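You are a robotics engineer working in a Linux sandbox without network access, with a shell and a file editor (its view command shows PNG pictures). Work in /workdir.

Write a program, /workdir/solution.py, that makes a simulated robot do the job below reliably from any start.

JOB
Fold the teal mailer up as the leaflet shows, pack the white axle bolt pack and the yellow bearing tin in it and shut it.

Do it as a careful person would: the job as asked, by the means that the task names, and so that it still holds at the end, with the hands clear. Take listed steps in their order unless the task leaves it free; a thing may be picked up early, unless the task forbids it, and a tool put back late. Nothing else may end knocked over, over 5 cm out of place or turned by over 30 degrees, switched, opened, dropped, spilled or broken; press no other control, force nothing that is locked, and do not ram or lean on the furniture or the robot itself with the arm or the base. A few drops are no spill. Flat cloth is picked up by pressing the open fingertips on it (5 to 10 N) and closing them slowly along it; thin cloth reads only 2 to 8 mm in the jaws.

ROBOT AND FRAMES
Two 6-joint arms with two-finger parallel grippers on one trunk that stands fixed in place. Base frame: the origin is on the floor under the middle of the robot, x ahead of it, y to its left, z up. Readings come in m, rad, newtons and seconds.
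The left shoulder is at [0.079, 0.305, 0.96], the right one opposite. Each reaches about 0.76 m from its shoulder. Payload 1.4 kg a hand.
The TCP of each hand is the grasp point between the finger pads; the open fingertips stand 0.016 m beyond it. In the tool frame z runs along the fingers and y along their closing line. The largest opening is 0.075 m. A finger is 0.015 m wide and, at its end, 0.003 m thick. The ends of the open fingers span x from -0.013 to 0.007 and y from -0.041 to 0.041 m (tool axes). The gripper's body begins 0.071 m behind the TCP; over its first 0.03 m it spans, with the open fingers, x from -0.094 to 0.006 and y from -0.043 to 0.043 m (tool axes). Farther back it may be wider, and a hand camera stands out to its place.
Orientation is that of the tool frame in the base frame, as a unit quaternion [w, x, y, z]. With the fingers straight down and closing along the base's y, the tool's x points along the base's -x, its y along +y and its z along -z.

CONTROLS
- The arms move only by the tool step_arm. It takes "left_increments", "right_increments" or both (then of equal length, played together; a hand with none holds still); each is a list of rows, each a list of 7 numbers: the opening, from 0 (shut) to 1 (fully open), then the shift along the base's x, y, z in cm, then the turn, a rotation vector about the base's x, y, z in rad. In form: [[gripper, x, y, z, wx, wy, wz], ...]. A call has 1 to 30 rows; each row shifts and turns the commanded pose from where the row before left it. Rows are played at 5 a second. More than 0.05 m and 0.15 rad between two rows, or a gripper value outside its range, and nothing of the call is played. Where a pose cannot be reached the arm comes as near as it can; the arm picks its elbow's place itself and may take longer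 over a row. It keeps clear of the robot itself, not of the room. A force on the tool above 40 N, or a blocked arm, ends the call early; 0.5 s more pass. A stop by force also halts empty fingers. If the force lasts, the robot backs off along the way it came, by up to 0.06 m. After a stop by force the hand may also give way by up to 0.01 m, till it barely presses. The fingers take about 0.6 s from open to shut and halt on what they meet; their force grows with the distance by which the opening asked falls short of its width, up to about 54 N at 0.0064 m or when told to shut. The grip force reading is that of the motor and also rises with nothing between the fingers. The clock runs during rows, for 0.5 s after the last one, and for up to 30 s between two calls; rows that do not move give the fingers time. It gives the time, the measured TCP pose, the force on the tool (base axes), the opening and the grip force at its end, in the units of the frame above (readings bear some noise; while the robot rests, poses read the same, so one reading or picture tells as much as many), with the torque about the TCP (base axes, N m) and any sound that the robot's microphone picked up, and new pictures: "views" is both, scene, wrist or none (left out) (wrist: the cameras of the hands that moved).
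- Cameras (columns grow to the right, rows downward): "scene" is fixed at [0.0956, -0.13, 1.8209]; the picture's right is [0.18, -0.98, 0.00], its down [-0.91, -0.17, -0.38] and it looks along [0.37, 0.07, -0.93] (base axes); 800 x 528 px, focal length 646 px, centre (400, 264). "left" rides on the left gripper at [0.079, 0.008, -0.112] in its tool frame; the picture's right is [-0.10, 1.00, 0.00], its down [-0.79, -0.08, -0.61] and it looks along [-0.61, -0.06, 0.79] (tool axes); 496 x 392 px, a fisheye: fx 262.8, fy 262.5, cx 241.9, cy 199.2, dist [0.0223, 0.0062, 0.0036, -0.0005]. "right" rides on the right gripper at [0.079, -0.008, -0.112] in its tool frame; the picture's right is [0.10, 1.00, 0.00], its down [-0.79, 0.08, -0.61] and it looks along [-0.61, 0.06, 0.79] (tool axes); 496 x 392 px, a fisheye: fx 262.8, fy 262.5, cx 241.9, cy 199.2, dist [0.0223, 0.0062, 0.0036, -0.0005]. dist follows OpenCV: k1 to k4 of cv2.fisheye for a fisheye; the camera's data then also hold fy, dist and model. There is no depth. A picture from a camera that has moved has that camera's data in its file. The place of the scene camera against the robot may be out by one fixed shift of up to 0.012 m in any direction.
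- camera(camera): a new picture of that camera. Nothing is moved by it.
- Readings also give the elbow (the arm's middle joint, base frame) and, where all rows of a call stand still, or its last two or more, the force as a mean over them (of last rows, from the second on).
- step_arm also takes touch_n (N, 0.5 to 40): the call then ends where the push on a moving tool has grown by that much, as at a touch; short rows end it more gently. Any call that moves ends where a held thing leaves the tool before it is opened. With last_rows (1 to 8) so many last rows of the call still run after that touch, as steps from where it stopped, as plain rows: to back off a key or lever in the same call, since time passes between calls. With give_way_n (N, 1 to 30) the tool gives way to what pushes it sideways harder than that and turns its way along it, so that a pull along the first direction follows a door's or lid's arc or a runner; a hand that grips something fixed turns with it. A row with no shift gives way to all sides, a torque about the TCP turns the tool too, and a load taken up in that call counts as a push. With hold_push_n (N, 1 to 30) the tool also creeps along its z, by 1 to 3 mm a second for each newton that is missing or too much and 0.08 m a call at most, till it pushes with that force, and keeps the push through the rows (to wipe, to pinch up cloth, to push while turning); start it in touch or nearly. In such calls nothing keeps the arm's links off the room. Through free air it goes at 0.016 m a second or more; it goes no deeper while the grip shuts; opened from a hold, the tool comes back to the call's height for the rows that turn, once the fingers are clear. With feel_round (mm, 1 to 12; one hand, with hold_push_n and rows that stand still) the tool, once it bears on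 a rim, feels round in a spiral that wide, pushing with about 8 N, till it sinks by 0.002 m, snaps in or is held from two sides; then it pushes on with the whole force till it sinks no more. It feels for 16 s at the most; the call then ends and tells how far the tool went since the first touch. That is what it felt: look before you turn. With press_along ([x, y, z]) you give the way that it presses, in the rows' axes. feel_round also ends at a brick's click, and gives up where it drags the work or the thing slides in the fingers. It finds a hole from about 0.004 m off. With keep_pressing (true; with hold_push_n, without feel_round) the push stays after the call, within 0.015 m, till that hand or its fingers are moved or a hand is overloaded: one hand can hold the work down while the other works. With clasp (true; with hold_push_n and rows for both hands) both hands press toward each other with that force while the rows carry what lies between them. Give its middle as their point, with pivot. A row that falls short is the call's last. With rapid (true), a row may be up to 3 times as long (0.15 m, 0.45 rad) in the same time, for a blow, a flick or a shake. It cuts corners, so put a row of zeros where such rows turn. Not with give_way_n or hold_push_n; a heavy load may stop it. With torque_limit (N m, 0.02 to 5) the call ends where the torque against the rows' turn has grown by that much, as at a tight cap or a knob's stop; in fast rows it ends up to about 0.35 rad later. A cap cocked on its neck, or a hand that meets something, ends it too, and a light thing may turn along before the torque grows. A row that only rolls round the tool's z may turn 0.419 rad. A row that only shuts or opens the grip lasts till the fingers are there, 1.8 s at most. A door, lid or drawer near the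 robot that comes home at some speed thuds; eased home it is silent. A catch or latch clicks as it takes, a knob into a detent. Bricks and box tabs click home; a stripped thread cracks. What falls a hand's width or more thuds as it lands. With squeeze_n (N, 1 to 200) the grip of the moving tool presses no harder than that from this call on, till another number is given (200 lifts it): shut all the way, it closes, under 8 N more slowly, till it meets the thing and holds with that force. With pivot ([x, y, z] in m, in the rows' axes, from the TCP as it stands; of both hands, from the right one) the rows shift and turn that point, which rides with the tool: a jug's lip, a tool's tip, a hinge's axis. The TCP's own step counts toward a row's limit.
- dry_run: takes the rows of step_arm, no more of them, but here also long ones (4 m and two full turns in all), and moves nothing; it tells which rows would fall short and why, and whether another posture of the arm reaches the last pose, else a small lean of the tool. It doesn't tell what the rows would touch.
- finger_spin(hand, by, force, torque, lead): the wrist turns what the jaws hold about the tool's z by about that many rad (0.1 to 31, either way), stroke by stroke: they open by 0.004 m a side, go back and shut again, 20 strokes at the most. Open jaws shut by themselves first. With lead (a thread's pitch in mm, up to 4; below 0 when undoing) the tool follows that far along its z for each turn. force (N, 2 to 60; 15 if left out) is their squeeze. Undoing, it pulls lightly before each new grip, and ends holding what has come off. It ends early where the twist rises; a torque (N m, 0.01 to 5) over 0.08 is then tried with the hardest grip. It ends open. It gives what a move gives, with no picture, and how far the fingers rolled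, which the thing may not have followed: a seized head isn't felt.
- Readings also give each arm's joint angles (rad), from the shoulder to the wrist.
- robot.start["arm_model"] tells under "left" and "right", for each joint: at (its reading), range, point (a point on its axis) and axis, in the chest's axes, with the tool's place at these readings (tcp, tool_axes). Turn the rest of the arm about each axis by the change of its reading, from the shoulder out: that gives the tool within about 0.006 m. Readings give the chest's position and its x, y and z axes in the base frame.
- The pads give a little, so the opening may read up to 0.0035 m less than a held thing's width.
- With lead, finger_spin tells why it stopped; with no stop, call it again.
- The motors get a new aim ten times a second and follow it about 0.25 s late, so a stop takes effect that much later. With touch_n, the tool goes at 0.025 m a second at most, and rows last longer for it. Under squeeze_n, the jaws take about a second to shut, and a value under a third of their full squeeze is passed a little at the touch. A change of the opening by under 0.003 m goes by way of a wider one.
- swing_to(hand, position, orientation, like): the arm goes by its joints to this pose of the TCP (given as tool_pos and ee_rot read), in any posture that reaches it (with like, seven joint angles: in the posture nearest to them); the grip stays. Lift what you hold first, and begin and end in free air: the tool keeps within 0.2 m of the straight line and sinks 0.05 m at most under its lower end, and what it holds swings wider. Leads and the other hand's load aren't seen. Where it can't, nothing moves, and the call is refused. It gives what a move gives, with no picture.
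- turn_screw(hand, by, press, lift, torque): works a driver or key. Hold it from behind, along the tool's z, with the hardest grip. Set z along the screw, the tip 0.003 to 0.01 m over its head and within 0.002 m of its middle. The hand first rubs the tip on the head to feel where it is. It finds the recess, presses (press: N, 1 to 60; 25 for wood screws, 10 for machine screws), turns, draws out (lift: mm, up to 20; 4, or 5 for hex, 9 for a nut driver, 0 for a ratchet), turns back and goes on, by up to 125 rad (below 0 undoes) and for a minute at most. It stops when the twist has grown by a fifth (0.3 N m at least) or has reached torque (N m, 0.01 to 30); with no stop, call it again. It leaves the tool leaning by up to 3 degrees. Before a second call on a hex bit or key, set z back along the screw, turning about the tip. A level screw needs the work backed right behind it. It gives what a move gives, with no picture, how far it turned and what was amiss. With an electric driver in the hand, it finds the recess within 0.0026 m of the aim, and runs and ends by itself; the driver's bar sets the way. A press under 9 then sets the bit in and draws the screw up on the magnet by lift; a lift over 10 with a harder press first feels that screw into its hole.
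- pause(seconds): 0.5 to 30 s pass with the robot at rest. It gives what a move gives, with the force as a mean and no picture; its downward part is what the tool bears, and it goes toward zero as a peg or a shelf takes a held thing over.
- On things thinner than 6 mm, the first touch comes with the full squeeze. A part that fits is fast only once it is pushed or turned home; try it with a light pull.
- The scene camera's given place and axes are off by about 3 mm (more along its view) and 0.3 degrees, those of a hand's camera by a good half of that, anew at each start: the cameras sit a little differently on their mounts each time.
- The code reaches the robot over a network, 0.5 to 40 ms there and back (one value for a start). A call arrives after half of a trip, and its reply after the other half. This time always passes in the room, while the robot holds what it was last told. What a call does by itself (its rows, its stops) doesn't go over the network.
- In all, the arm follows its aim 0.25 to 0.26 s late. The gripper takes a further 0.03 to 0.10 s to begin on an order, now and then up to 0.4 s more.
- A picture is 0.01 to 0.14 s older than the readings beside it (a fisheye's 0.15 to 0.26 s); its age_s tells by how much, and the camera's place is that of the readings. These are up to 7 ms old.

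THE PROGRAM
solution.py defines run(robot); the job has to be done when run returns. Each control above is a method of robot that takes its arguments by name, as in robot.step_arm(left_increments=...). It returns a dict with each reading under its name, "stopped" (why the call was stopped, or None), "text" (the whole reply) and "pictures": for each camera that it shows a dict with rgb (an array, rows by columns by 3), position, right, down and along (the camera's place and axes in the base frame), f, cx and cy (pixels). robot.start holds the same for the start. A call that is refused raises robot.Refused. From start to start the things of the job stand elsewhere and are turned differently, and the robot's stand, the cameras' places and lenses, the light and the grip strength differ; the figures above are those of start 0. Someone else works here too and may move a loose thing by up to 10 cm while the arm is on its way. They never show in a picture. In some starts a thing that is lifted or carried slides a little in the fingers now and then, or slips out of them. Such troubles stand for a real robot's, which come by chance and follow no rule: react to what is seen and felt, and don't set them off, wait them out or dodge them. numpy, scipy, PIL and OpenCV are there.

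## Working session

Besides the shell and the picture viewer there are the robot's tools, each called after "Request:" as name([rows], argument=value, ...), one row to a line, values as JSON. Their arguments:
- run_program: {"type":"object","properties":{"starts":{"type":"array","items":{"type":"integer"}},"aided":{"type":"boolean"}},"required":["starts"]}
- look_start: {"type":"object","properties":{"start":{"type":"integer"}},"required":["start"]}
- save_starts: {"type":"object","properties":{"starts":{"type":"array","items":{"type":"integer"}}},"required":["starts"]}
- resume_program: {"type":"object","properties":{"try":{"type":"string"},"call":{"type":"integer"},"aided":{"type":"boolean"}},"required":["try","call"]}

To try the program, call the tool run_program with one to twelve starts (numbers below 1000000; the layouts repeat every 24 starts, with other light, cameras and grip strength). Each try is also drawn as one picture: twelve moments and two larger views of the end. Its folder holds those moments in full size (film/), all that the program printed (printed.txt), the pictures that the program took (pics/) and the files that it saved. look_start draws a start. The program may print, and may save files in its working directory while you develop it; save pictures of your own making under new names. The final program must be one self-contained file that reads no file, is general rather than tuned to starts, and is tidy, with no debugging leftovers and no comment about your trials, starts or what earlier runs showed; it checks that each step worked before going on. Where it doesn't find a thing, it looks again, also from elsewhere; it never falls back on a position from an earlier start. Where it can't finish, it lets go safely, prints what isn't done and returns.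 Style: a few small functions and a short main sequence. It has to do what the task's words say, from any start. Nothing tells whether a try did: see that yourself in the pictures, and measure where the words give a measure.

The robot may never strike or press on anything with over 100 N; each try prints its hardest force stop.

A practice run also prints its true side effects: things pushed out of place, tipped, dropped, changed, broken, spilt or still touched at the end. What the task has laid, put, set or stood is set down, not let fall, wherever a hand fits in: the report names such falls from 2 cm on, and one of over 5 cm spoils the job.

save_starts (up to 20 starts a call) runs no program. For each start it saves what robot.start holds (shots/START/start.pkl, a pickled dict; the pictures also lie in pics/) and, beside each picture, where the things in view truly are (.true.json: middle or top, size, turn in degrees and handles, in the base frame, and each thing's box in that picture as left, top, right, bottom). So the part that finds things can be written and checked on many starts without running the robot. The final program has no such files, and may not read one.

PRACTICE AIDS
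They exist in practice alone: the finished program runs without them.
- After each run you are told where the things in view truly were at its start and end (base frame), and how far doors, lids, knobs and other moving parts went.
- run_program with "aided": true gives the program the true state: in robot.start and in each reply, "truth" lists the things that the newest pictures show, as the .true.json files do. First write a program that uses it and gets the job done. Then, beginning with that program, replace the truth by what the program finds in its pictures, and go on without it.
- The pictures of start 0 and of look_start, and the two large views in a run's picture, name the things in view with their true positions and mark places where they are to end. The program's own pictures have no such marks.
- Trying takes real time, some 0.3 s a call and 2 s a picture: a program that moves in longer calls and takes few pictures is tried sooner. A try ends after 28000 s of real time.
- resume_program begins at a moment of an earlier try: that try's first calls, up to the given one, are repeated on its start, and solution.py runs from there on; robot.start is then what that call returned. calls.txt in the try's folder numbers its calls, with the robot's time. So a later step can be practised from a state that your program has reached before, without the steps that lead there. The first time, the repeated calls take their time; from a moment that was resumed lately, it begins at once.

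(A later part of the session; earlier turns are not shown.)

```bash
cd /workdir; cat src/60_fold.py src/70_shut.py
```

```text
# ---------------------------------------------------------------- front and back wall

def prying(angle, width, opening, newtons=0, lever=0):
    """The waypoint at which the hand, astride the front wall, has rocked by angle on its inner fingertip."""
    toe = np.array([40, -52, CARD])
    T = turn(U, -angle, toe) @ tip_at(toe, attitude(-90, 2.3, 0), -width / 2)
    return Stop(T, opening, (0, 0, -newtons), (0, lever, TIP))


def pry_front(cell):
    """Pinches the front wall between its edge and the floor and rocks it up, which leaves a gap under it."""
    cell.go({"right": [prying(0, 73, JAW).raised(h) for h in (40, 10)]})
    cell.go({"right": [prying(0, 73, JAW), prying(0, 73, JAW, 22, -8)]}, step=8)
    cell.say("pressed", ["right"], ["front"], -1)  # dev
    cell.go({"right": [prying(0, 71, 0, 22, -8)] * 7}, squeeze_n=14)
    cell.say("shut", ["right"], ["front"], -1)  # dev
    cell.go({"right": [prying(26, 69, 0, 22, -36)] * 6}, step=5)
    cell.say("rocked", ["right"], ["front"], -1, "right")  # dev
    cell.go({"right": [prying(26, JAW, JAW, 22, -36)] * 2 + [prying(26, JAW, JAW), prying(5, JAW, JAW).raised(40)]},
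            squeeze_n=200)


def push_front(cell, low):
    """Slips a finger under the front wall and folds it: to upright while it lies low, else well past that."""
    hold, scoop = holding((-52, 5), attitude(180, 35, -110), 0, 16), attitude(-80, 38, 0)
    entry = [at((22, v, w), scoop, 40, 1) for v, w in ((-132, 40), (-132, 9), (-111, 8))]
    arc = [scooping("front", {"front": a}, (22, -120.5), scoop, 40, 1, 11, 5) for a in (22, 36, 50)]
    arc += [pushing("front", {"front": a}, (22, -108), attitude(toward, lean, 0), 40, 1, newtons)
            for a, toward, lean, newtons in ((65, -80, 38, 6), (82, -65, 36, 6), (100, -50, 32, 6), (120, -35, 29, 6),
                                             (136, -25, 28, 7), (146, -25, 28, 12))]
    arc = entry[1:] + arc[:6] if low else [entry[1].raised(6)] + arc
    retreat = [stop.eased() for stop in arc[-2:3:-1]]
    cell.go({"left": [hold.raised(80), hold.raised(70)], "right": [entry[0].raised(40), entry[0]]})
    press_down(cell, "left", hold)
    cell.go({"right": arc}, step=8)
    cell.arms.wait(2 if low else 15)
    cell.say("held", HANDS, ["front"], 1, "right")  # dev
    cell.go({"right": retreat + [retreat[-1].raised(70)]}, step=10)
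    lift_off(cell, "left", hold)
    cell.folds["front"] = 42 if low else 85
    cell.moved(8, 3)


def fold_front(cell):
    """Folds the front wall so far that it springs back to upright."""
    stand_by(cell, ["left"])
    enough = 80
    for _ in range(8):
        cell.fly({"left": sided("left", BESIDE), "right": [prying(5, JAW, JAW).raised(70)]})
        angle = cell.angle("right", "front")
        if angle > enough:
            return stand_by(cell)
        if angle < 22:
            pry_front(cell)
            cell.moved(2, 1)
            cell.track("right", {"front": 5})
        push_front(cell, angle < 37)
        enough = 73 if angle > 60 else enough
    raise Trouble("the front wall does not stand")


def take_front(cell, hand, lean=30, angle=86):
    """Grips the front wall beside the notch and holds it at that angle; gives the grip."""
    upright = at((45, -61.5, 30), attitude(0, lean, 0))
    grip, = sided(hand, upright.moved(turn(U, 90 - angle, np.array([0, -61.5, CARD / 2]))))
    hover = grip._replace(opening=36).raised(60)
    for _ in range(3):
        cell.fly({hand: [hover]})
        cell.track(hand, {"front": 3})
        cell.go({hand: [hover, hover.raised(-60)]})
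        cell.grip(hand, 0)
        if 1 < cell.arms.width(hand) < 6:
            cell.folds["front"] = angle
            return grip
        let_go(cell, hand, grip)
    raise Trouble("the front wall could not be gripped")


def let_go(cell, hand, grip, height=70):
    grasp = grip._replace(opening=36)
    cell.go({hand: [grip, grasp, grasp, grasp.raised(height)]})


def slide_to(cell, hand, grip, y, yaw, newtons=0):
    """Slides the gripped mailer along the bench to y and yaw, and presses it down there."""
    place = (cell.bench, y, yaw)
    cell.go({hand: [grip.raised(2)]}, step=20, frame=on_table(*place))
    cell.go({hand: [grip, grip.plus(0, 0, -newtons)]}, step=8, frame=on_table(*place))
    cell.moved(4, 2, place)
    cell.look(hand, {"front": 3})


ROD = attitude(0, 70, -90)


def behind_lid(angle, newtons, radius=130, A=ROD, u=82):
    """The waypoint at which the right hand's shut fingers, coming from the side, bear on the back of the lid."""
    stop = at((u, 61.5 + radius * cos(angle), radius * sin(angle)), A)
    return stop.plus(0, -newtons * sin(angle), newtons * cos(angle))


def raise_back(cell):
    """Tilts the blank by its front wall to get a finger under the lid, then lifts the back wall by it."""
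    hold = holding((-20, 22), attitude(228, 28, 180), 0, 13)
    grip = take_front(cell, "left")
    slide_to(cell, "left", grip, 25, -107)
    cell.go({"left": [grip.moved(turn(V, -12, np.array([-221.5, 0, 0])))],
             "right": [at((180, 190, w), ROD) for w in (70, 23)]}, step=15)
    cell.go({"right": [at((78, 190, 23), ROD)]}, step=15)
    cell.say("under", HANDS, ["front", "back"], 0)  # dev
    cell.go({"left": [grip.raised(4)]}, step=8)
    let_go(cell, "left", grip.raised(4))
    cell.say("free", HANDS, ["front", "back", "lid", "right wing"], 0, "right")  # dev
    cell.go({"left": [hold.raised(80), hold.raised(25)]})
    cell.go({"left": [hold.raised(-2), hold], "right": [behind_lid(11, 1)]}, step=6)
    cell.go({"right": [behind_lid(a, n) for a, n in ((28, 2), (46, 2.3), (64, 2.3), (82, 2.3))]}, step=10)
    cell.arms.wait(3)
    cell.say("raised", HANDS, ["back", "lid", "right wing"], 0, "scene")  # dev
    cell.go({"right": [behind_lid(a, 0) for a in (60, 30)]}, step=12)
    lift_off(cell, "left", hold)
    cell.folds["back"] = 42


def push_back(cell):
    """Folds the back wall by the lid well past upright, from where it springs back."""
    hold = holding((-198, -5), attitude(190, 38, 190), 75, 16)
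    arc = [behind_lid(a, n, r, attitude(0, lean, -90), 76).plus(0, 0, -1.5 * (80 < a < 130)) for a, n, r, lean in (
        (30, 0, 110, 70), (50, .5, 100, 70), (72, 2, 95, 68), (92, 3, 90, 65), (112, 3.4, 85, 60), (130, 4, 80, 55),
        (146, 8, 76, 52))]
    cell.go({"left": [hold.raised(90)]})
    press_down(cell, "left", hold)
    cell.go({"right": arc}, step=10)
    cell.arms.wait(15)
    cell.say("held", HANDS, ["back", "lid", "right wing", "left wing", "right back ear", "front"], 0, "scene")  # dev
    away = behind_lid(72, 0, 95)
    cell.go({"right": [stop.eased() for stop in arc[:2:-1]] + [away, away.moved(shift(110, 0, 20))]}, step=15)
    lift_off(cell, "left", hold)
    cell.folds.update({"back": 88, "left back ear": -16, "right back ear": -16})


def fold_back(cell):
    for _ in range(4):
        if cell.folds.get("back", 0) < 30:
            raise_back(cell)
            cell.moved(6, 3)
            cell.track("left", {"front": 3, "back": 6, "lid": 4}, ["back"])
        else:
            cell.go({"right": [behind_lid(30, 0).moved(shift(100, 0, 20)), behind_lid(30, 0)]})
        if cell.folds["back"] >= 30:
            push_back(cell)
        else:
            cell.go({"right": [behind_lid(30, 0).moved(shift(100, 0, 20))]})
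        stand_by(cell)
        cell.moved(4, 2)
        cell.track("right", {"front": 3, "back": 4, "right front ear": 6, "right back ear": 6})
        if cell.angle("scene", "back", {"lid": 2}) > 80:
            return
    raise Trouble("the back wall does not stand")


# ---------------------------------------------------------------- ears and side walls

def nudge_back(cell, hand):
    """Drags the back wall upright again by its ear's upper edge; the crease's friction keeps it there."""
    A = attitude(-55, 54, -140)
    path = [at((87, v, w), A, force=force) for v, w, force in (
        (20, 80, (0, 0, 0)), (50, 68, (0, 0, 0)), (50, 54, (0, 0, -3)), (30, 47, (0, -1.5, -3.5)), (22, 68, (0, 0, 0)))]
    cell.go({hand: sided(hand, path[0].moved(shift(70, 0, 0)), *path[:2])})
    cell.go({hand: sided(hand, *path[2:])}, step=8)
    cell.go({hand: sided(hand, path[-1].moved(shift(110, -20, 10)))})
    cell.folds["back"] = 88


def ear_push(wall, wall_angle, angle, newtons):
    """The waypoint at which the shut fingers have swept the wall's ear round by angle."""
    if wall == "front":
        place, A = (137, -84), attitude(5, 45, 5)
    else:
        toward, lean = (np.interp(angle, (90, 130), ends) for ends in ((-25, -38), (56, 65)))
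        place, A = (139, 84), attitude(toward, lean, -120)
    ear = f"right {wall} ear"
    return pushing(ear, {wall: wall_angle, ear: angle}, place, A, 0, 0, newtons)


def fold_ear(cell, hand, wall):
    """Sweeps an ear round till it nearly lies against its wall, from where it springs back to square."""
    ear, wall_angle = f"{hand} {wall} ear", cell.folds[wall]
    start = cell.folds.get(ear, 0) - 22
    entry = ear_push(wall, wall_angle, start, 0)
    sweep = [ear_push(wall, wall_angle - (wall == "back") * max(0, a - 100) / 4, a, min(2, (a - start) / 30))
             for a in np.arange(152, start, -20)[::-1]]
    cell.go({hand: sided(hand, entry.moved(shift(45, 0, 40)), entry.moved(shift(35, 0, 0)), entry)})
    cell.go({hand: sided(hand, *sweep)}, step=10)
    cell.arms.wait(10)
    cell.say("held", [hand], [wall, ear], 0, hand)  # dev
    back = [ear_push(wall, wall_angle, a, 0) for a in (140, 110, 75)]
    cell.go({hand: sided(hand, *back, back[-1].moved(shift(70, 0, 50)))}, step=20)
    cell.folds.update({ear: 90, "back": 73, hand + " wing": 10} if wall == "back" else {ear: 100})


def side_attitude(lean):
    return turn(U, 24) @ attitude(0, lean, -90)


def side_push(outer, over, lean, opening, newtons):
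    """The waypoint at which the inner finger pushes on the inner wall, which is bent over by that much."""
    folds = {"right outer": outer, "right top": over / 2, "right inner": over / 2}
    return pushing("right inner", folds, (203, -22), side_attitude(lean), opening, 1, newtons)


def rolling(over):
    """The waypoint at which the inner finger has turned the inner wall by over, the other one backing the outer wall."""
    top = min(90, .7 * over)
    T = panel_poses({"right outer": 90, "right top": top, "right inner": over - top})["right inner"]
    inner, outer = apply(T, (204, -22, -CARD / 2)), np.array([100.5, -22, 22])
    gap = inner - outer
    lean = np.degrees(np.arctan2(gap[2], -gap[0])) * np.clip((185 - over) / 40, 0, 1) - np.clip(over - 150, 0, 10)
    force = (2.5 * T[:3, 0] + 4 * T[:3, 2]) * np.clip((175 - over) / 80, 0, 1)
    return at(inner, side_attitude(lean), np.linalg.norm(gap), 1, force)


def seat_tabs(cell, hand):
    """Pinches the double wall and rocks the hand inward, which draws the inner wall down until its tabs click."""
    for lean, push in ((-8, 0), (-16, 5), (4, 0), (-20, 9)):
        cell.go({hand: sided(hand, *[at((94, -22, 22), side_attitude(lean), 0, 0, (0, 0, -push))] * 4)}, step=8)
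        cell.say(f"seat {lean}", [hand], [hand + n for n in (" outer", " top", " inner")], SIDE[hand], hand if push else None)  # dev
    grasp = at((94, -22, 22), side_attitude(0))
    cell.go({hand: sided(hand, grasp, *[grasp._replace(opening=34).raised(h) for h in (0, 0, 90)])})


def roll_side(cell, hand, grip):
    """Tilts the mailer to get a finger under the side, lifts that, and rolls its inner wall over the ears."""
    holder = other(hand)
    pivot = -SIDE[hand] * (98 if cell.folds.get(holder + " outer") else 221.5)
    tilt = np.degrees(42 / (221.5 + abs(pivot)))
    cell.go({holder: [grip.moved(turn(V, -SIDE[hand] * tilt, np.array([pivot, 0, 0])))],
             hand: sided(hand, at((255, -22, 60), side_attitude(52)), at((255, -22, 16), side_attitude(52)))}, step=20)
    cell.go({hand: sided(hand, at((188, -22, 16), side_attitude(52)))}, step=15)
    cell.go({holder: [grip, grip.plus(0, 0, -12)]}, step=8)
    names = [hand + n for n in (" outer", " top", " inner", " front ear", " back ear")] + ["back", "front"]  # dev
    cell.say("down", HANDS, names, 0, hand)  # dev
    stages = ((22, 15, 52, 0, 1), (48, 18, 52, 0, 1.5), (72, 18, 52, 0, 1.8), (90, 25, 52, 30, 2.5), (91, 58, 48, 62, 3.5))
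    cell.go({hand: sided(hand, *[side_push(*stage) for stage in stages])}, step=10)
    cell.say("up", [hand], names, SIDE[hand], hand)  # dev
    cell.go({hand: sided(hand, *map(rolling, (85, 105, 125, 145, 160, 160)))}, step=6)
    cell.say("rolled", [hand], names, SIDE[hand], hand)  # dev


def build_side(cell, hand):
    holder = other(hand)
    grip = take_front(cell, holder, 36)
    slide_to(cell, holder, grip, 0, -90, 12)
    cell.track(hand, {"front": 2, "back": 4, hand + " front ear": 6, hand + " back ear": 6})
    for wall in ("front", "back"):
        until(lambda: cell.angle(hand, f"{hand} {wall} ear", {wall: 5}) > 75, lambda: fold_ear(cell, hand, wall),
              f"the {hand} {wall} ear does not stay folded")
    nudge_back(cell, hand)
    cell.say("ears", HANDS, None, 0, hand)  # dev
    clicks = cell.arms.clicks
    roll_side(cell, hand, grip)
    seat_tabs(cell, hand)
    let_go(cell, holder, grip)
    stand_by(cell)
    cell.say("side", [], None, 0, "scene")  # dev
    if cell.arms.clicks == clicks:
        raise Trouble(f"the {hand} wall's tabs did not click home")
    cell.folds.update({hand + " outer": 90, hand + " top": 82, hand + " inner": 98})
    cell.moved(5, 2)
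    cell.track(hand, {"front": 3, "back": 3})


# ---------------------------------------------------------------- shutting

UPRIGHT = {"back": 90}


def turning(panel, grip, angle, lid=0):
    """The waypoint at which a grip on a panel of the upright lid has folded that panel by angle."""
    folded = panel_poses({**UPRIGHT, "lid": lid, panel: angle})[panel]
    return grip.moved(folded @ inverse(panel_poses(UPRIGHT)[panel]))


def withdrawn(stop, distance, opening):
    return Stop(stop.pose @ shift(0, 0, -distance), opening)


def curling(angle, gap=0, u=124):
    """The waypoint at which one fingertip has folded the wing by angle, the other one backing the lid."""
    T = panel_poses({**UPRIGHT, "right wing": angle})["right wing"]
    tip = apply(T, (u, 192, -CARD / 2 - gap))
    opening = 63 - tip[1] + np.interp(angle, (105, 140), (16, 0))
    return at(tip, attitude(0, 58, 0), opening, 1, T[:3, 2] * np.interp(angle, (55, 90, 120, 160), (0, 3, 4, 2)) * (1, .5, 0))


def fold_wing(cell, hand):
    """Turns a wing halfway in a pinch, then squeezes it toward the lid, from where it springs back to square."""
    grip = at((112, 61.5, 132), attitude(0, 55, 0))
    arc = [turning("right wing", grip, a) for a in range(0, 106, 15)]
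    cell.go({hand: sided(hand, withdrawn(grip, 55, 50), withdrawn(grip, 0, 50))})
    cell.grip(hand, 0)
    names = [hand + " wing", "lid", "back", "tuck"]  # dev
    cell.go({hand: sided(hand, *arc, arc[-1], arc[-1], arc[-1])}, step=20)
    cell.say("turned", HANDS, names, 0, hand)  # dev
    entry = curling(50, 12)
    cell.go({hand: sided(hand, *arc[6:3:-1], *[withdrawn(arc[4], d, 30) for d in (0, 0, 50)], withdrawn(entry, 45, entry.opening), entry)}, step=25)
    cell.go({hand: sided(hand, *map(curling, (60, 80, 100, 120, 140, 155, 155)))}, step=8)
    cell.arms.wait(10)
    cell.say("curled", [hand], names, SIDE[hand], hand)  # dev
    away = curling(80, 8, 119).eased()
    cell.go({hand: sided(hand, *[curling(a, 0, 119).eased() for a in (140, 125, 110, 95)], away, withdrawn(away, 70, away.opening))}, step=15)
    cell.folds[hand + " wing"] = 88


def crease_tuck(cell):
    """Bends the tuck flap only so far that it keeps the spring which will hold the lid shut."""
    grip = at((56, 61.5, 203), attitude(0, 26, 0))
    arc = [turning("tuck", grip, a, 2 - a / 18) for a in range(0, 91, 15)]
    around = withdrawn(grip, 0, 56)
    cell.go({"right": [around.moved(shift(90, 0, 0)), around]})
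    cell.grip("right", 0)
    cell.go({"right": arc}, step=18)
    cell.arms.wait(10)
    cell.say("turned", HANDS, ["tuck", "lid", "back"], 0, "right")  # dev
    loose = turning("tuck", grip, 54, 5)
    cell.go({"right": [loose] + [withdrawn(loose, d, 30) for d in (0, 0, 45)] + [BESIDE.raised(80)]}, step=20)
    cell.folds["tuck"] = 54
    cell.say("free", HANDS, ["tuck", "lid", "back"], 0, "right")  # dev


def fork(lid, tuck, press=0, lean=48, opening=None, tilt=None):
    """The waypoint at which one fingertip lies on the lid and the other on the tuck flap, astride their crease."""
    poses = panel_poses({**UPRIGHT, "lid": lid, "tuck": tuck})
    rear, front = apply(poses["lid"], (35, 205, -CARD / 2)), apply(poses["tuck"], (35, 275, -CARD / 2))
    chord = front - rear
    tilt = np.degrees(np.arctan2(-chord[2], -chord[1])) if tilt is None else tilt
    stop = at(rear, turn(U, tilt) @ attitude(0, lean, 0), opening or np.linalg.norm(chord), -1, (0, 0, -press))
    return stop._replace(pose=stop.pose @ shift(-6, 0, 0), point=(6, 0, TIP))


def pinch_corner(cell):
    names = ["tuck", "lid", "back", "front", "left wing", "right wing"]  # dev
    entry = fork(-4, 54, 0, 48, JAW, -60).moved(shift(0, 6, 3))
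    cell.go({"right": [entry.moved(shift(110, 0, 0)), entry]})
    cell.go({"right": [fork(6, 54), fork(6, 54, 2.5)]}, step=6)
    cell.say("entry", ["right"], names, -1, "right")  # dev
    cell.go({"right": [fork(6, tuck, press) for tuck, press in ((68, 4.5), (80, 5.5), (92, 6), (104, 6), (116, 5), (126, 4), (135, 3))]}, step=8)
    cell.say("pinched", ["right"], names, -1, "right")  # dev


def tuck_in(cell):
    names = ["tuck", "lid", "back", "front", "left wing", "right wing"]  # dev
    cell.go({"right": [fork(lid, 135, 1.5, lean) for lid, lean in ((20, 46), (35, 42), (50, 38), (62, 34), (72, 30))]}, step=16)
    cell.say("in", ["right"], names, -1, "right")  # dev
    cell.go({"right": [fork(74, 100, 2.5, 28, 42, 20), fork(78, 100, 3, 25, 56, 0)]}, step=12)
    cell.say("upright", ["right"], names, -1, "right")  # dev
    stop = fork(90, 90, 7, 25, 56, -8)
    cell.go({"right": [stop, stop]}, step=6)
    cell.say("down", ["right"], names, -1, "right")  # dev
    cell.arms.wait(15)
    cell.go({"right": [stop.eased(), stop.raised(70)]}, step=10)
    cell.folds.update(lid=90, tuck=90)
    cell.say("shut", ["right"], names, 0, "right")  # dev


def fold_wings(cell):
    for hand in HANDS:
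        holder = other(hand)
        grip = take_front(cell, holder, 42, 88)
        slide_to(cell, holder, grip, 20 * SIDE[hand], -90 - 15 * SIDE[hand], 10)
        cell.track("scene", {"back": 2, "lid": 2})
        until(lambda: cell.angle("scene", hand + " wing", {"lid": 3}) > 70, lambda: fold_wing(cell, hand),
              f"the {hand} wing does not stay folded")
        if hand == "right":
            crease_tuck(cell)
            slide_to(cell, holder, grip, 40, -116)
        let_go(cell, holder, grip, 40)
        cell.go({holder: sided(holder, at((170, -70, 90), attitude(0, 35, -20), 36))})
        stand_by(cell, [holder] if hand == "right" else HANDS)


def shut(cell):
    cell.track("right", {"back": 3, "lid": 4, "tuck": 5})
    pinch_corner(cell)
    tuck_in(cell)
    stand_by(cell)
    cell.moved(8, 3)
    cell.say("end", [], None, 0, "scene")  # dev
    if cell.angle("right", "lid", {"front": 3}) < 85:
        raise Trouble("the lid does not stay shut")
```

```bash
cd /workdir; cat dev/full.py dev/lab.py dev/x.sh dev/lg.sh dev/all.py dev/ed.py dev/t.py dev/fake.py dev/check.py
```

```text
def run(robot): lab(robot,[survey,(park,PACK),(park,TIN),lay_straight,fold_front,fold_back,(build_side,'right'),(build_side,'left'),(stow,PACK),(stow,TIN),fold_wings,shut])
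# practice helpers (dev only)
import pickle,os,glob,time as _time
TRUE_NAMES={'front wall':'front','back wall':'back','lid':'lid','tuck flap':'tuck'}
for _s in SIDE:
    TRUE_NAMES.update({f'{_s} front ear':f'{_s} front ear',f'{_s} back ear':f'{_s} back ear',f'{_s} lid wing':f'{_s} wing',f'{_s} outer wall':f'{_s} outer',f'{_s} wall top':f'{_s} top',f'{_s} inner wall':f'{_s} inner'})
class Spy:
    """wraps the robot: logs replies and truth, keeps state for resuming"""
    def __init__(s,r): s.r=r;s.start=r.start;s.Refused=r.Refused;s.log=[];s.folds={};s.B=None;s.tilt=0;s.things={};s.states={};s.fresh=set();s.eat(r.start)
    def eat(s,r):
        t=r.get('truth') or []
        if isinstance(t,dict): t=t['things']
        if t: s.fresh=set()
        for q in t:
            s.things[q['name']]=q;n=TRUE_NAMES.get(q['name'][12:])
            if n and 'now' in q: s.folds[n]=q['now'];s.fresh.add(n)
            if q['name']=='teal mailer': s.B=on_table(1000*q['centre'][0],1000*q['centre'][1],q['yaw']);s.tilt=q['tilt'];s.z=q['centre'][2];s.fresh.add('floor')
    def __getattr__(s,n):
        f=getattr(s.r,n)
        def g(**k):
            r=f(**k);s.eat(r);s.log.append(n);s.last=r
            if n!='dry_run':
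                x=[l for l in r['text'].split('\n') if l and not l.startswith(('left_','right_','chest','time','Pictures','picture','stops so far')) and 'joints allow' not in l]
                if (x and n!='camera') or r['stopped']: log('  |',len(s.log),(r['stopped'] or ' | '.join(x))[:130])
            return r
        return g
import copy
class LabArms(Arms):
    def move(s,ways,step=35,**o):
        for h,w in ways.items():
            for T,_ in w:
                if T is not None and joint_room(h,T)<0: log('LIMIT',h,T[:3,3].round(),round(joint_room(h,T),2))
        ok=super().move(ways,step,**o);s.lab.snap();return ok
    def wait(s,t): super().wait(t);s.lab.snap()
def log(*a): print(*a,file=open('log.txt','a'))
class Lab(Cell):
    cams=True
    def __init__(s,robot):
        s.spy=Spy(robot);a=LabArms(s.spy);a.lab=s;super().__init__(a);s.keep={};s.n=0;s.base=0
        if robot.start['time']>0:
            k=s.key();best=None
            for f in sorted(glob.glob('/workdir/runs/*/states.pkl'))[::-1][:80]:
                try: S=pickle.load(open(f,'rb'))
                except Exception: continue
                for q,st in S.items():
                    d=.1*abs(q[0]-k[0])+500*(abs(np.subtract(q[1],k[1])).max()+abs(np.subtract(q[2],k[2])).max())
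                    if len(st)==10 and(best is None or d<best[0]): best=(d,f,st)
                if best and best[0]<.15: break
            if best[0]>2.5: raise SystemError(f'NO STATE {k} {best[:2]}')
            a.aim,a.opening,s.keep,s.spy.folds,s.spy.B,s.state,s.spread,s.folds,s.edge,s.load=best[2];s.load=s.load and (s.load[0],Stop(*s.load[1]));s.base=s.keep['calls'];log('resumed',s.base)
    def key(s): r=s.arms.reply;return (round(r['time'],1),tuple(np.round(r['right_tool_pos'],3)),tuple(np.round(r['left_tool_pos'],3)))
    def snap(s):
        s.keep['calls']=s.base+len(s.spy.log)
        s.spy.states[s.key()]=copy.deepcopy((s.arms.aim,s.arms.opening,s.keep,s.spy.folds,s.spy.B,s.state,s.spread,s.folds,s.edge,s.load and (s.load[0],tuple(s.load[1]))))
    def save(s): pickle.dump(s.spy.states,open('states.pkl','wb'))
    def note(s,cam,view,seen,folds,share):
        s.n=s.base+len(s.spy.log);cv2.imwrite(f'fit{s.n:03d}.jpg',overlay(view,seen,folds,f'{s.n} {share:.2f}'));s._last=(seen,folds,share)
    def err(s):
        sp=s.spy
        if sp.B is None or 'floor' not in sp.fresh: return ''
        D=inverse(s.box)@sp.B;return f" box({D[0,3]:.0f},{D[1,3]:.0f},{yaw_of(D):.0f}"+(f",t{sp.tilt},z{sp.z*1000-741:.0f})" if sp.tilt else ')')
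    def look(s,cam,loose={},doubted=()):
        b0=s.box;pre=copy.deepcopy((s.state,s.spread,s.folds,{q:v for q,v in s.arms.reply.items() if q!='pictures'}))
        q=super().look(cam,loose,doubted);D=inverse(b0)@s.box;sp=s.spy
        if loose or doubted or not q: pickle.dump((cam,loose,doubted,pre,sp.last,dict(sp.folds),sp.B),open(f'look{s.n:03d}.pkl','wb'))
        log(f'  look{s.n} {cam[0]} {s._last[2]:.2f}{"" if q else " FAIL"} moved({D[0,3]:.0f},{D[1,3]:.0f},{yaw_of(D):.0f}){s.err()}',' '.join(f"{short(n)}:{s._last[1].get(n,0):.0f}({sp.folds.get(n,0):.0f}{'' if n in sp.fresh else '?'})" for n in {**dict.fromkeys(doubted),**loose}));s.snap();return q
    def track(s,cam,loose={},doubted=()):
        if 'truth' not in s.spy.start or not s.folds: return super().track(cam,loose,doubted)
        st=s.state.copy(),s.spread.copy()
        try: super().track(cam,loose,doubted)
        except Trouble:
            s.state,s.spread=st;B=s.spy.B;s.moved(1,1,(B[0,3],B[1,3],yaw_of(B)));s.folds.update({n:v for n,v in s.spy.folds.items() if n in s.spy.fresh});log('  RESCUED')
    def say(s,tag='',hands=HANDS,names=None,finger=0,cam=None):
        if cam and s.cams and 'truth' in s.spy.start: s.spy.camera(camera=cam)
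        sp=s.spy;Bi=inverse(s.box);r=s.arms.reply;s.snap();t=f"#{s.base+len(sp.log)} t{r['time']:.0f} {tag}:"
        for h in hands: t+=f" {h[0]}{apply(Bi@s.tool(h),[0,finger*s.arms.width(h)/2,TIP]).round().astype(int).tolist()} w{s.arms.width(h):.0f} F{(-Bi[:3,:3]@r[h+'_force']).round().astype(int).tolist()}"
        if cam and s.cams: t+=s.err()+' '+' '.join(f"{short(n)}{'=' if n in sp.fresh else '~'}{sp.folds[n]:.0f}" for n in names or sp.folds if n in sp.folds and(names or abs(sp.folds[n])>1.5))
        log(t.replace(', ',','))
def short(n): return ''.join(w[0] for w in n.split()) if ' ' in n else n
def lab(robot,steps,cams=True):
    import traceback
    c=Lab(robot);c.cams=cams
    try:
        for st in steps:
            f,*a=st if isinstance(st,tuple) else (st,)
            log(f'== {f.__name__}',*[getattr(x,'name',x) for x in a],'from call',c.base+len(c.spy.log),'place',c.place.round());f(c,*a);c.snap();c.save()
        print('done',c.base+len(c.spy.log))
    except Exception as e:
        log(traceback.format_exc()[-600:]);print('FAILED in',f.__name__,repr(e)[:100])
    c.save()
#!/bin/bash
# build an experiment: solution.py = all + given file
cd /workdir; (echo "exec(open('/workdir/dev/all.py').read())"; cat "$@") > solution.py; python3 -c "compile(open('solution.py').read(),'s','exec')"
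#!/bin/bash
# dev/lg.sh run start from-pattern [to-pattern]
sed -n "/$3/,/${4:-ZZZZ}/p" /workdir/runs/$1_start$2/log.txt | grep -v "^ *File\|^    \|Traceback\|^r/src\|^$" | sed 's/ w[0-9]* F/F/g; s/moved(-*[01],-*[01],-*[01]) //; s/(the readings are.*//; s/-0\([,)]\)/0\1/g' | cut -c1-${W:-160}
import glob as _g
for _f in sorted(_g.glob('/workdir/src/*.py'))+['/workdir/dev/check.py','/workdir/dev/lab.py']: exec(compile(open(_f).read(),_f,'exec'))
def sub(p,*pairs):
    p='/workdir/src/'+p if '/' not in p else p;s=open(p).read()
    for a,b in zip(pairs[::2],pairs[1::2]):
        assert a in s,(p,a);s=s.replace(a,b)
    open(p,'w').write(s)
def cut(p,a,b,new):
    p='/workdir/src/'+p if '/' not in p else p;s=open(p).read();i=s.index(a);j=s.index(b,i) if b else len(s)
    open(p,'w').write(s[:i]+new+s[j:])
exec(open('/workdir/dev/all.py').read());exec(open('/workdir/dev/fake.py').read())
TRAY={'front':88,'back':90,**{f'{s} {n}':v for s in SIDE for n,v in (('front ear',90),('back ear',90),('outer',90),('top',82),('inner',98))}}
_t=turning
def turning(panel,grip,angle,lid=0):
    st=_t(panel,grip,angle,lid);f={panel:angle,'lid':lid};_REC[st.pose.round(3).tobytes()]=f;_REC[st.mirrored().pose.round(3).tobytes()]={n.replace('right','left'):v for n,v in f.items()};return st
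_c=curling
def curling(a,*k):
    st=_c(a,*k);_REC[st.pose.round(3).tobytes()]={'right wing':a};_REC[st.mirrored().pose.round(3).tobytes()]={'left wing':a};return st
_k=fork
def fork(lid,tuck,*a):
    st=_k(lid,tuck,*a);_REC[st.pose.round(3).tobytes()]={'lid':max(lid,0),'tuck':tuck};return st
def whole(edge):
    c=Fake(max(404,edge+106),0,-90,quiet=True);c.edge=edge;c.bench=max(398,edge+100)
    _s=seat_tabs
    def st(cell,h): _s(cell,h);cell.arms.clicks+=2
    globals()['seat_tabs']=st
    pry_front(c);push_front(c,True);c.go({"left": sided("left", BESIDE), "right": [prying(5, JAW, JAW).raised(50)]});push_front(c,False);c.go({"left": sided("left", BESIDE), "right": [prying(5, JAW, JAW).raised(70)]});stand_by(c);fold_back(c);build_side(c,'right');build_side(c,'left');fold_wings(c);shut(c);globals()['seat_tabs']=_s
    return c
if __name__=='__main__': whole(int(sys.argv[1]))
# offline run of the job's motions: joint room and clearances (dev only)
import sys
_REC={}
def _wrap(f):
    def g(panel,folds,*a,**k):
        st=f(panel,folds,*a,**k);_REC[st.pose.round(3).tobytes()]=dict(folds);_REC[st.mirrored().pose.round(3).tobytes()]={n.replace('right','left'):v for n,v in folds.items()};return st
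    return g
pushing=_wrap(pushing);scooping=_wrap(scooping)
class FakeArms:
    def __init__(s): s.opening={h:75 for h in HANDS};s.clicks=0
    def wait(s,t): pass
    def width(s,h): return max(2.2,s.opening[h])
class Fake:
    def __init__(s,x=430,y=0,yaw=-90,folds={},lim=8,quiet=False):
        s.place=np.array([x,y,yaw],float);s.bench=x;s.edge=x-100;s.folds=dict(folds);s.now=dict(folds);s.arms=FakeArms();s.lim=lim;s.quiet=quiet;s.frames=[];s._f=dict(folds)
        s.T={h:s.box@at((SIDE[h]*200,-30,150),attitude(90-90*SIDE[h],20,-90)).pose for h in HANDS}
    @property
    def box(s): return on_table(*s.place)
    def tool(s,h): return s.T[h]
    def look(s,*a,**k): return 1
    def check(s,*a,**k): return True
    def moved(s,a,b,p=None):
        if p is not None: s.place=np.array(p,float)
    def track(s,*a,**k): pass
    def angle(s,c,n,*a): return s.folds.get(n,0)
    def fly(s,w,frame=None): s.go(w,frame=frame)
    def say(s,*a,**k): pass
    def grip(s,h,o,**k): s.arms.opening[h]=o
    def go(s,ways,step=35,frame=None,**o):
        F=s.box if frame is None else frame;worst={}
        for n,v in s.folds.items():
            if s._f.get(n)!=v: s.now[n]=v
        s._f=dict(s.folds)
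        def note(k,d,i):
            if k not in worst or d<worst[k][0]: worst[k]=(d,i)
        for i in range(max(map(len,ways.values()))):
            st={h:w[i].moved(F) for h,w in ways.items() if i<len(w)};rec=[_REC.get(w[i].pose.round(3).tobytes()) for h,w in ways.items() if i<len(w)]
            f0=dict(s.now)
            for r in rec:
                if r: s.now.update(r)
            n=max(1,min(8,int(max(max(np.linalg.norm(d[:3])/15,np.linalg.norm(d[3:])/10) for d in [difference(q.pose,s.T[h]) for h,q in st.items()]))))
            for h,q in st.items():
                s.arms.opening[h]=q.opening if q.opening is not None else s.arms.opening[h]
                note(h[0]+' room',100*joint_room(h,straining(h,q.pose,q.force,apply(q.pose,q.point))),i)
            for t in np.arange(1,n+1)/n:
                T={h:between(s.T[h],st[h].pose,t) if h in st else s.T[h] for h in HANDS};f={k:f0.get(k,0)+t*(v-f0.get(k,0)) for k,v in s.now.items()};PP=panel_poses(f);Wd={}
                for h in HANDS:
                    pts,names=hand_points(s.arms.opening[h]);w=apply(T[h],pts);sp=arm_spheres(h,T[h]);Wd[h]=(w,sp)
                    if h not in st and not any(rec): continue
                    note(h[0]+' room',100*joint_room(h,T[h]),i)
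                    far=np.array([m[0]!='f' or m[2] not in'01' for m in names]);j=np.argmin(np.where(far,w[:,2],9e9));note(f'{h[0]} table',w[j,2]-TABLE,f'{i}{names[j]}')
                    for m,(_,_,_,O) in PANELS.items():
                        Ti=inverse(F@PP[m]);q=apply(Ti,w);near=abs(q[:,2])<s.lim+2
                        if near.any():
                            d=poly_dist(q[near],O);j=np.argmin(d)
                            if m!='floor' or far[near][j]: note(f'{h[0]} {m}',d[j],f'{i}{names[near][j]}')
                        if len(sp): note(f'{h[0]} {m}',poly_dist(apply(Ti,sp),O).min()-38,f'{i}arm')
                from scipy.spatial import cKDTree as K
                (a,sa),(b,sb)=Wd.values();d=K(a).query(b)[0].min()
                if len(sa) and len(sb): d=min(d,K(sa).query(b)[0].min()-38,K(sb).query(a)[0].min()-38,K(sa).query(sb)[0].min()-76)
                note('hands',d,i)
            for h,q in st.items(): s.T[h]=q.pose
            s.frames.append((F,dict(s.now),{h:(s.T[h],s.arms.opening[h]) for h in HANDS}))
        fr=sys._getframe(1);fr=fr.f_back if fr.f_code.co_name in('press_down','lift_off','both') else fr
        t=' '.join(f'[{k} {d:.0f} @{i}]' for k,(d,i) in worst.items() if d<(30 if k=='hands' else 15 if 'room' in k else s.lim))
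        t=' '.join(f'[{k} {d:.0f} @{i}]' for k,(d,i) in worst.items() if d<(30 if k=='hands' else 15 if 'room' in k else s.lim) and not(s.quiet and str(i)[-3:] in("f-0","f+0")and d>-1.9))
        if t or not s.quiet: print(f'{fr.f_code.co_name}:{fr.f_lineno} ({len(s.frames)-1})',t)
        return True
    def show(s,idx,**k): cv2.imwrite('/tmp/v.png',np.hstack([draw(*s.frames[i],**k) for i in idx]))
# offline clearance + viewer (dev only)
def _box(x0,x1,y0,y1,z0,z1): return np.array([(x,y,z) for x in(x0,x1) for y in(y0,y1) for z in(z0,z1)],float)
def _fill(V,n=4):
    g=np.linspace(0,1,n);a,b,c=[m.ravel()[:,None] for m in np.meshgrid(g,g,g,indexing='ij')]
    return sum(V[4*i+2*j+k]*(a if i else 1-a)*(b if j else 1-b)*(c if k else 1-c) for i in(0,1) for j in(0,1) for k in(0,1))
def hand_parts(op):
    P={}
    S=[(0,-5,3),(10,-13,5),(20,-22,7),(40,-38,11),(60,-58,17),(80,-97,22)]
    for sg in(-1,1):
        for i in range(len(S)-1):
            (s0,x0,t0),(s1,x1,t1)=S[i],S[i+1];h=op/2
            o=lambda t:min(h+t,max(46,h+3))
            P[f'f{"+" if sg>0 else "-"}{i}']=np.array([(x,sg*y,16-s) for s,xm,t in((s0,x0,t0),(s1,x1,t1)) for x in(xm,6) for y in(h,o(t))],float)
    P['body']=_box(-98,8,-48,48,-100,-68); P['motor']=_box(-74,-15,-29,29,-166,-100)
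    P['bar']=_box(-15,79,-10,10,-133,-118); P['cam']=_box(66,97,-20,20,-133,-103)
    return P
_HP={}
def hand_points(op):
    k=round(op)
    if k not in _HP:
        P=hand_parts(k);pts=[_fill(v,4 if n[0]=='f' else 6) for n,v in P.items()]
        _HP[k]=(np.vstack(pts),np.concatenate([[n]*len(p) for n,p in zip(P,pts)]))
    return _HP[k]
def arm_spheres(h,T):
    r=joints(h,T)
    if r is None: return np.zeros((0,3))
    E,J,Wr=r[1]; return np.vstack([np.linspace(E,J,10),np.linspace(J,Wr,4)])
def poly_dist(q,O):
    O=np.array(O,float);A=O;D=np.roll(O,-1,0)-O;rel=q[:,None,:2]-A
    t=np.clip((rel*D).sum(2)/(D*D).sum(1),0,1);d=np.linalg.norm(rel-t[...,None]*D,axis=2).min(1)
    y0,y1=A[:,1],A[:,1]+D[:,1];cr=((y0>q[:,1:2])!=(y1>q[:,1:2]))&(q[:,:1]<A[:,0]+(q[:,1:2]-y0)*D[:,0]/np.where(D[:,1]==0,1e-9,D[:,1]))
    return np.hypot(np.where(cr.sum(1)%2,0,d),q[:,2])-1.5
def clear(B,folds,hands,lim=12,skip=()):
    """hands: {h:(T_world,op)} -> text of near things"""
    PP=panel_poses(folds);out=[];W_={}
    for h,(T,op) in hands.items():
        pts,names=hand_points(op);w=apply(T,pts);sp=arm_spheres(h,T);W_[h]=(w,sp)
        r=joints(h,T);m=joint_room(h,T)
        s=f'{h[0]} room {m:.2f}'+('' if r is None or m>.25 else f' q{np.argmin(np.minimum(r[0]-JOINT_LOW,JOINT_HIGH-r[0]))+1}')
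        far=np.array([n[0]!='f' or n[2] not in'01' for n in names])
        i=np.argmin(np.where(far,w[:,2],9e9))
        if w[i,2]-TABLE<lim: s+=f' table:{names[i]}={w[i,2]-TABLE:.0f}'
        if len(sp) and sp[:,2].min()-38-TABLE<lim: s+=f' table:arm={sp[:,2].min()-38-TABLE:.0f}'
        for n,(_,_,_,O) in PANELS.items():
            if n in skip: continue
            Ti=inverse(B@PP[n]);d=poly_dist(apply(Ti,w),O);i=np.argmin(d);j=np.argmin(np.where(far,d,9e9))
            if d[j]<lim: s+=f' [{n}:{names[j]}={d[j]:.0f}]'
            elif d[i]<lim/2: s+=f' ({n}:{d[i]:.0f})'
            if len(sp):
                d=poly_dist(apply(Ti,sp),O).min()-38
                if d<lim: s+=f' [{n}:arm={d:.0f}]'
        out.append(s)
    if len(W_)==2:
        from scipy.spatial import cKDTree as K
        (a,sa),(b,sb)=W_.values();d=K(a).query(b)[0].min()
        if len(sa) and len(sb): d=min(d,K(sa).query(b)[0].min()-38,K(sb).query(a)[0].min()-38,K(sa).query(sb)[0].min()-76)
        out.append(f'hands {d:.0f}')
    return ' | '.join(out)
def draw(B,folds,hands,size=330,k=.55,views=((-90,90),(-90,0),(0,0))):
    from scipy.spatial import ConvexHull
    PP=panel_poses(folds);Bi=inverse(B);polys=[]
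    for n,(_,_,_,O) in PANELS.items(): polys.append((apply(PP[n],np.c_[np.array(O,float),np.zeros(len(O))]),(150,160,60),0))
    for h,(T,op) in hands.items():
        col=(90,90,200) if h=='right' else (200,120,90)
        for n,v in hand_parts(op).items(): polys.append((apply(Bi@T,v),col,1))
        for c in arm_spheres(h,T)[5:]: polys.append((apply(Bi,c[None]),col,2))
    ims=[]
    for az,el in views:
        e=np.array([cos(az)*cos(el),sin(az)*cos(el),sin(el)]);r=np.array([-sin(az),cos(az),0]);u=np.cross(e,r)
        im=np.full((size,size,3),255,np.uint8);c0=np.array([0,0,110])
        pr=lambda P:np.int32(np.c_[size/2+k*(P-c0)@r,size/2-k*(P-c0)@u]*8)
        if el<10: y=int(size/2+k*110);cv2.line(im,(0,y),(size,y),(0,0,0),1)
        for P,col,kind in sorted(polys,key=lambda p:(p[0]@e).mean()):
            q=pr(P);o=im.copy()
            if kind==2: cv2.circle(o,tuple(map(int,q[0])),int(38*k*8),col,-1,cv2.LINE_AA,3);im=cv2.addWeighted(o,.2,im,.8,0);continue
            if kind: q=cv2.convexHull(q)
            cv2.fillPoly(o,[q],col,cv2.LINE_AA,3);im=cv2.addWeighted(o,.5,im,.5,0);cv2.polylines(im,[q],True,(40,40,40),1,cv2.LINE_AA,3)
        ims.append(im)
    return np.vstack(ims)
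def overlay(view,box,folds,text=''):
    im=(255*(view.rgb[...,::-1]/255)**.7).clip(0,255).astype(np.uint8).copy()
    im[view.hidden>0]=im[view.hidden>0]*.7+np.array([60,0,60])
    _,px,_,_,bey=visible_edges(view,box,folds)
    for p,b in zip(px,bey): cv2.circle(im,tuple(int(v) for v in np.rint(p)),1 if b<0 else 0,(0,0,255) if b<0 else (0,255,255),-1)
    cv2.putText(im,text,(4,14),0,.5,(255,255,255),1);return im
def read_tool(r,h):
    w,x,y,z=r[h+'_ee_rot'];return pose(Rotation.from_quat([x,y,z,w]).as_matrix(),1000*np.array(r[h+'_tool_pos']))
def grid(ims,cols,out='/tmp/m.png',sc=1):
    h=max(i.shape[0] for i in ims);w=max(i.shape[1] for i in ims)
    G=np.zeros((h*((len(ims)+cols-1)//cols),w*cols,3),np.uint8)
    for k,i in enumerate(ims): G[k//cols*h:k//cols*h+i.shape[0],k%cols*w:k%cols*w+i.shape[1]]=i
    cv2.imwrite(out,cv2.resize(G,None,fx=sc,fy=sc,interpolation=cv2.INTER_AREA) if sc!=1 else G)
def mingap(B,folds,h,T,op,skip=('floor',),tips=False):
    PP=panel_poses(folds);pts,names=hand_points(op);far=np.array([n[0]!='f' or n[2] not in'01' for n in names])
    w=apply(T,pts);sp=arm_spheres(h,T);best=(w[far,2].min()-TABLE,'table')
    if len(sp): best=min(best,(sp[:,2].min()-38-TABLE,'table arm'))
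    for n,(_,_,_,O) in PANELS.items():
        if n in skip: continue
        Ti=inverse(B@PP[n]);best=min(best,(poly_dist(apply(Ti,w if tips else w[far]),O).min(),n))
        if len(sp): best=min(best,(poly_dist(apply(Ti,sp),O).min()-38,n+' arm'))
    return best
```

```bash
cd /workdir; dev/lg.sh 050 14 "== fold_front" "== build_side right" | cut -c1-150
```

```text
== fold_front from call 98 place [400.  -1. -95.]
  look103 r 0.86 box(0,1,-1) front:5(0)
#105 t149 pressed: r[39,-52,3]F[-1,4,-24]
  | 106 stopped in row 2 (right hand): the force on the tool passed its limit at 40 N 
#106 t150 shut: r[41,-54,7]F[1,0,-1]
#108 t155 rocked: r[35,-72,5]F[-2,-1,-19] box(-1,-5,-1) front=0
  look111 r 0.85 moved(-2,0,0) box(1,2,0) front:3(0)
#117 t172 held: l[-53,6,2]F[1,0,-18] r[19,-29,54]F[0,0,0] box(0,5,1) front=0
  look122 r 0.77 moved(0,3,1) box(0,2,0) front:-6(0)
#124 t187 pressed: r[40,-53,3]F[-2,5,-26]
#125 t188 shut: r[40,-53,3]F[-1,5,-27]
#127 t192 rocked: r[36,-61,5]F[0,-3,-20] box(0,-4,0) front=0
  look130 r 0.30 FAIL box(0,-5,0) front:-6(0)
  look132 r 0.78 moved(-1,-4,0) box(2,3,0) front:-3(0)
#138 t211 held: l[-54,5,2]F[1,0,-18] r[18,-30,55]F[0,1,1] box(2,5,1) front=0
  look143 r 0.75 moved(0,2,0) box(2,3,1) front:-7(0)
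#145 t225 pressed: r[38,-52,3]F[0,2,-26]
  | 146 stopped in row 1 (right hand): the force on the tool passed its limit at 40 N 
#146 t226 shut: r[41,-51,7]F[1,0,1]
#148 t230 rocked: r[34,-69,5]F[1,-5,-19] box(1,-4,0) front=1
  look151 r 0.85 moved(-1,-5,0) box(3,1,0) front:-2(1)
#157 t248 held: l[-54,6,2]F[1,-1,-18] r[16,-30,56]F[1,0,0] box(2,4,1) front=0
  look162 r 0.77 box(2,3,1) front:-7(0)
#164 t262 pressed: r[37,-53,3]F[0,3,-25]
  | 165 stopped in row 2 (right hand): the force on the tool passed its limit at 40 N 
#165 t263 shut: r[39,-52,6]F[0,0,-1]
#167 t267 rocked: r[34,-68,5]F[1,-7,-19] box(1,-6,0) front=1
  look170 r 0.30 FAIL box(1,-5,1) front:-6(1)
  look172 r 0.80 moved(-2,-2,-1) box(2,4,0) front:-3(1)
  | 173 right hand out of reach, approached as far as the arm can: row 7 (row 7: the arm would meet the robot's body; short by 0.016 m and
  | 177 right hand out of reach, approached as far as the arm can: row 8 (row 8: the arm would meet the robot's body; short by 0.008 m and
#180 t284 held: l[-53,4,2]F[1,0,-17] r[21,-133,19]F[1,0,-1] box(2,4,0) front=1
  look185 r 0.89 moved(2,2,0) box(1,2,1) front:-1(1)
#187 t299 pressed: r[42,-52,3]F[1,3,-24]
#188 t301 shut: r[41,-52,3]F[1,4,-26]
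#190 t305 rocked: r[41,-62,5]F[-2,2,-24] box(1,4,1) front=29
  look193 r 0.76 box(2,3,0) front:0(9)
  | 197 right hand out of reach, approached as far as the arm can: row 4 (row 4: the arm would meet the robot's body; short by 0.008 m and
#200 t319 held: l[-54,3,2]F[2,-1,-18] r[22,-132,16]F[0,0,-2] box(2,3,0) front=9
  look205 r 0.84 moved(1,2,0) box(1,1,0) front:4(9)
#207 t333 pressed: r[41,-51,2]F[0,4,-25]
#208 t335 shut: r[41,-52,3]F[0,3,-24]
#210 t338 rocked: r[41,-60,5]F[1,0,-22] box(1,4,0) front=37
  look213 r 0.79 box(2,4,0) front:5(13)
#219 t356 held: l[-53,5,2]F[2,0,-17] r[26,-55,47]F[0,6,-1] box(4,7,1) front=87
  look224 r 0.81 moved(3,6,2) box(1,1,0) front:47(47)
#231 t396 held: l[-53,4,2]F[1,0,-18] r[21,-23,33]F[0,7,-9] box(1,1,0) front=143
  look236 r 0.81 moved(-4,5,0) box(5,-4,0) front:87(85)
== fold_back from call 238 place [400.   7. -90.]
  look241 l 0.92 moved(1,-2,0) box(3,-2,0) front:85(85)
  look247 l 0.90 box(1,0,-1) front:87(86)
#249 t424 under: l[-56,-65,64]F[-1,-2,1] r[82,190,25]F[-1,-4,2]
#252 t428 free: l[-49,-68,102]F[0,0,2] r[82,190,25]F[-2,1,0] box(-8,1,2,t11,z14) front=85 back=1 lid=0 rw=2
#257 t442 raised: l[-20,21,1]F[1,4,-19] r[82,76,129]F[0,-3,1] box(-8,4,2) back=86 lid=7 rw=15
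  look261 l 0.64 moved(-3,4,3) box(-5,0,-1) back:42(41) front:86(85) lid:1(1)
#267 t476 held: l[-200,-8,1]F[0,0,-16] r[79,-5,41]F[-5,-3,-9] box(-5,0,-1) back~41 lid=9 rw=10 lw~1 rbe=-32 front~85
  look272 r 0.89 moved(-6,-2,0) box(1,2,-1) front:85(85?) back:89(41?) rfe:1(-8) rbe:-15(-16)
  look273 s 0.93 box(1,2,0) back:91(41?) lid:1(9?)
== build_side right from call 273 place [ 402.   32. -104.]
```

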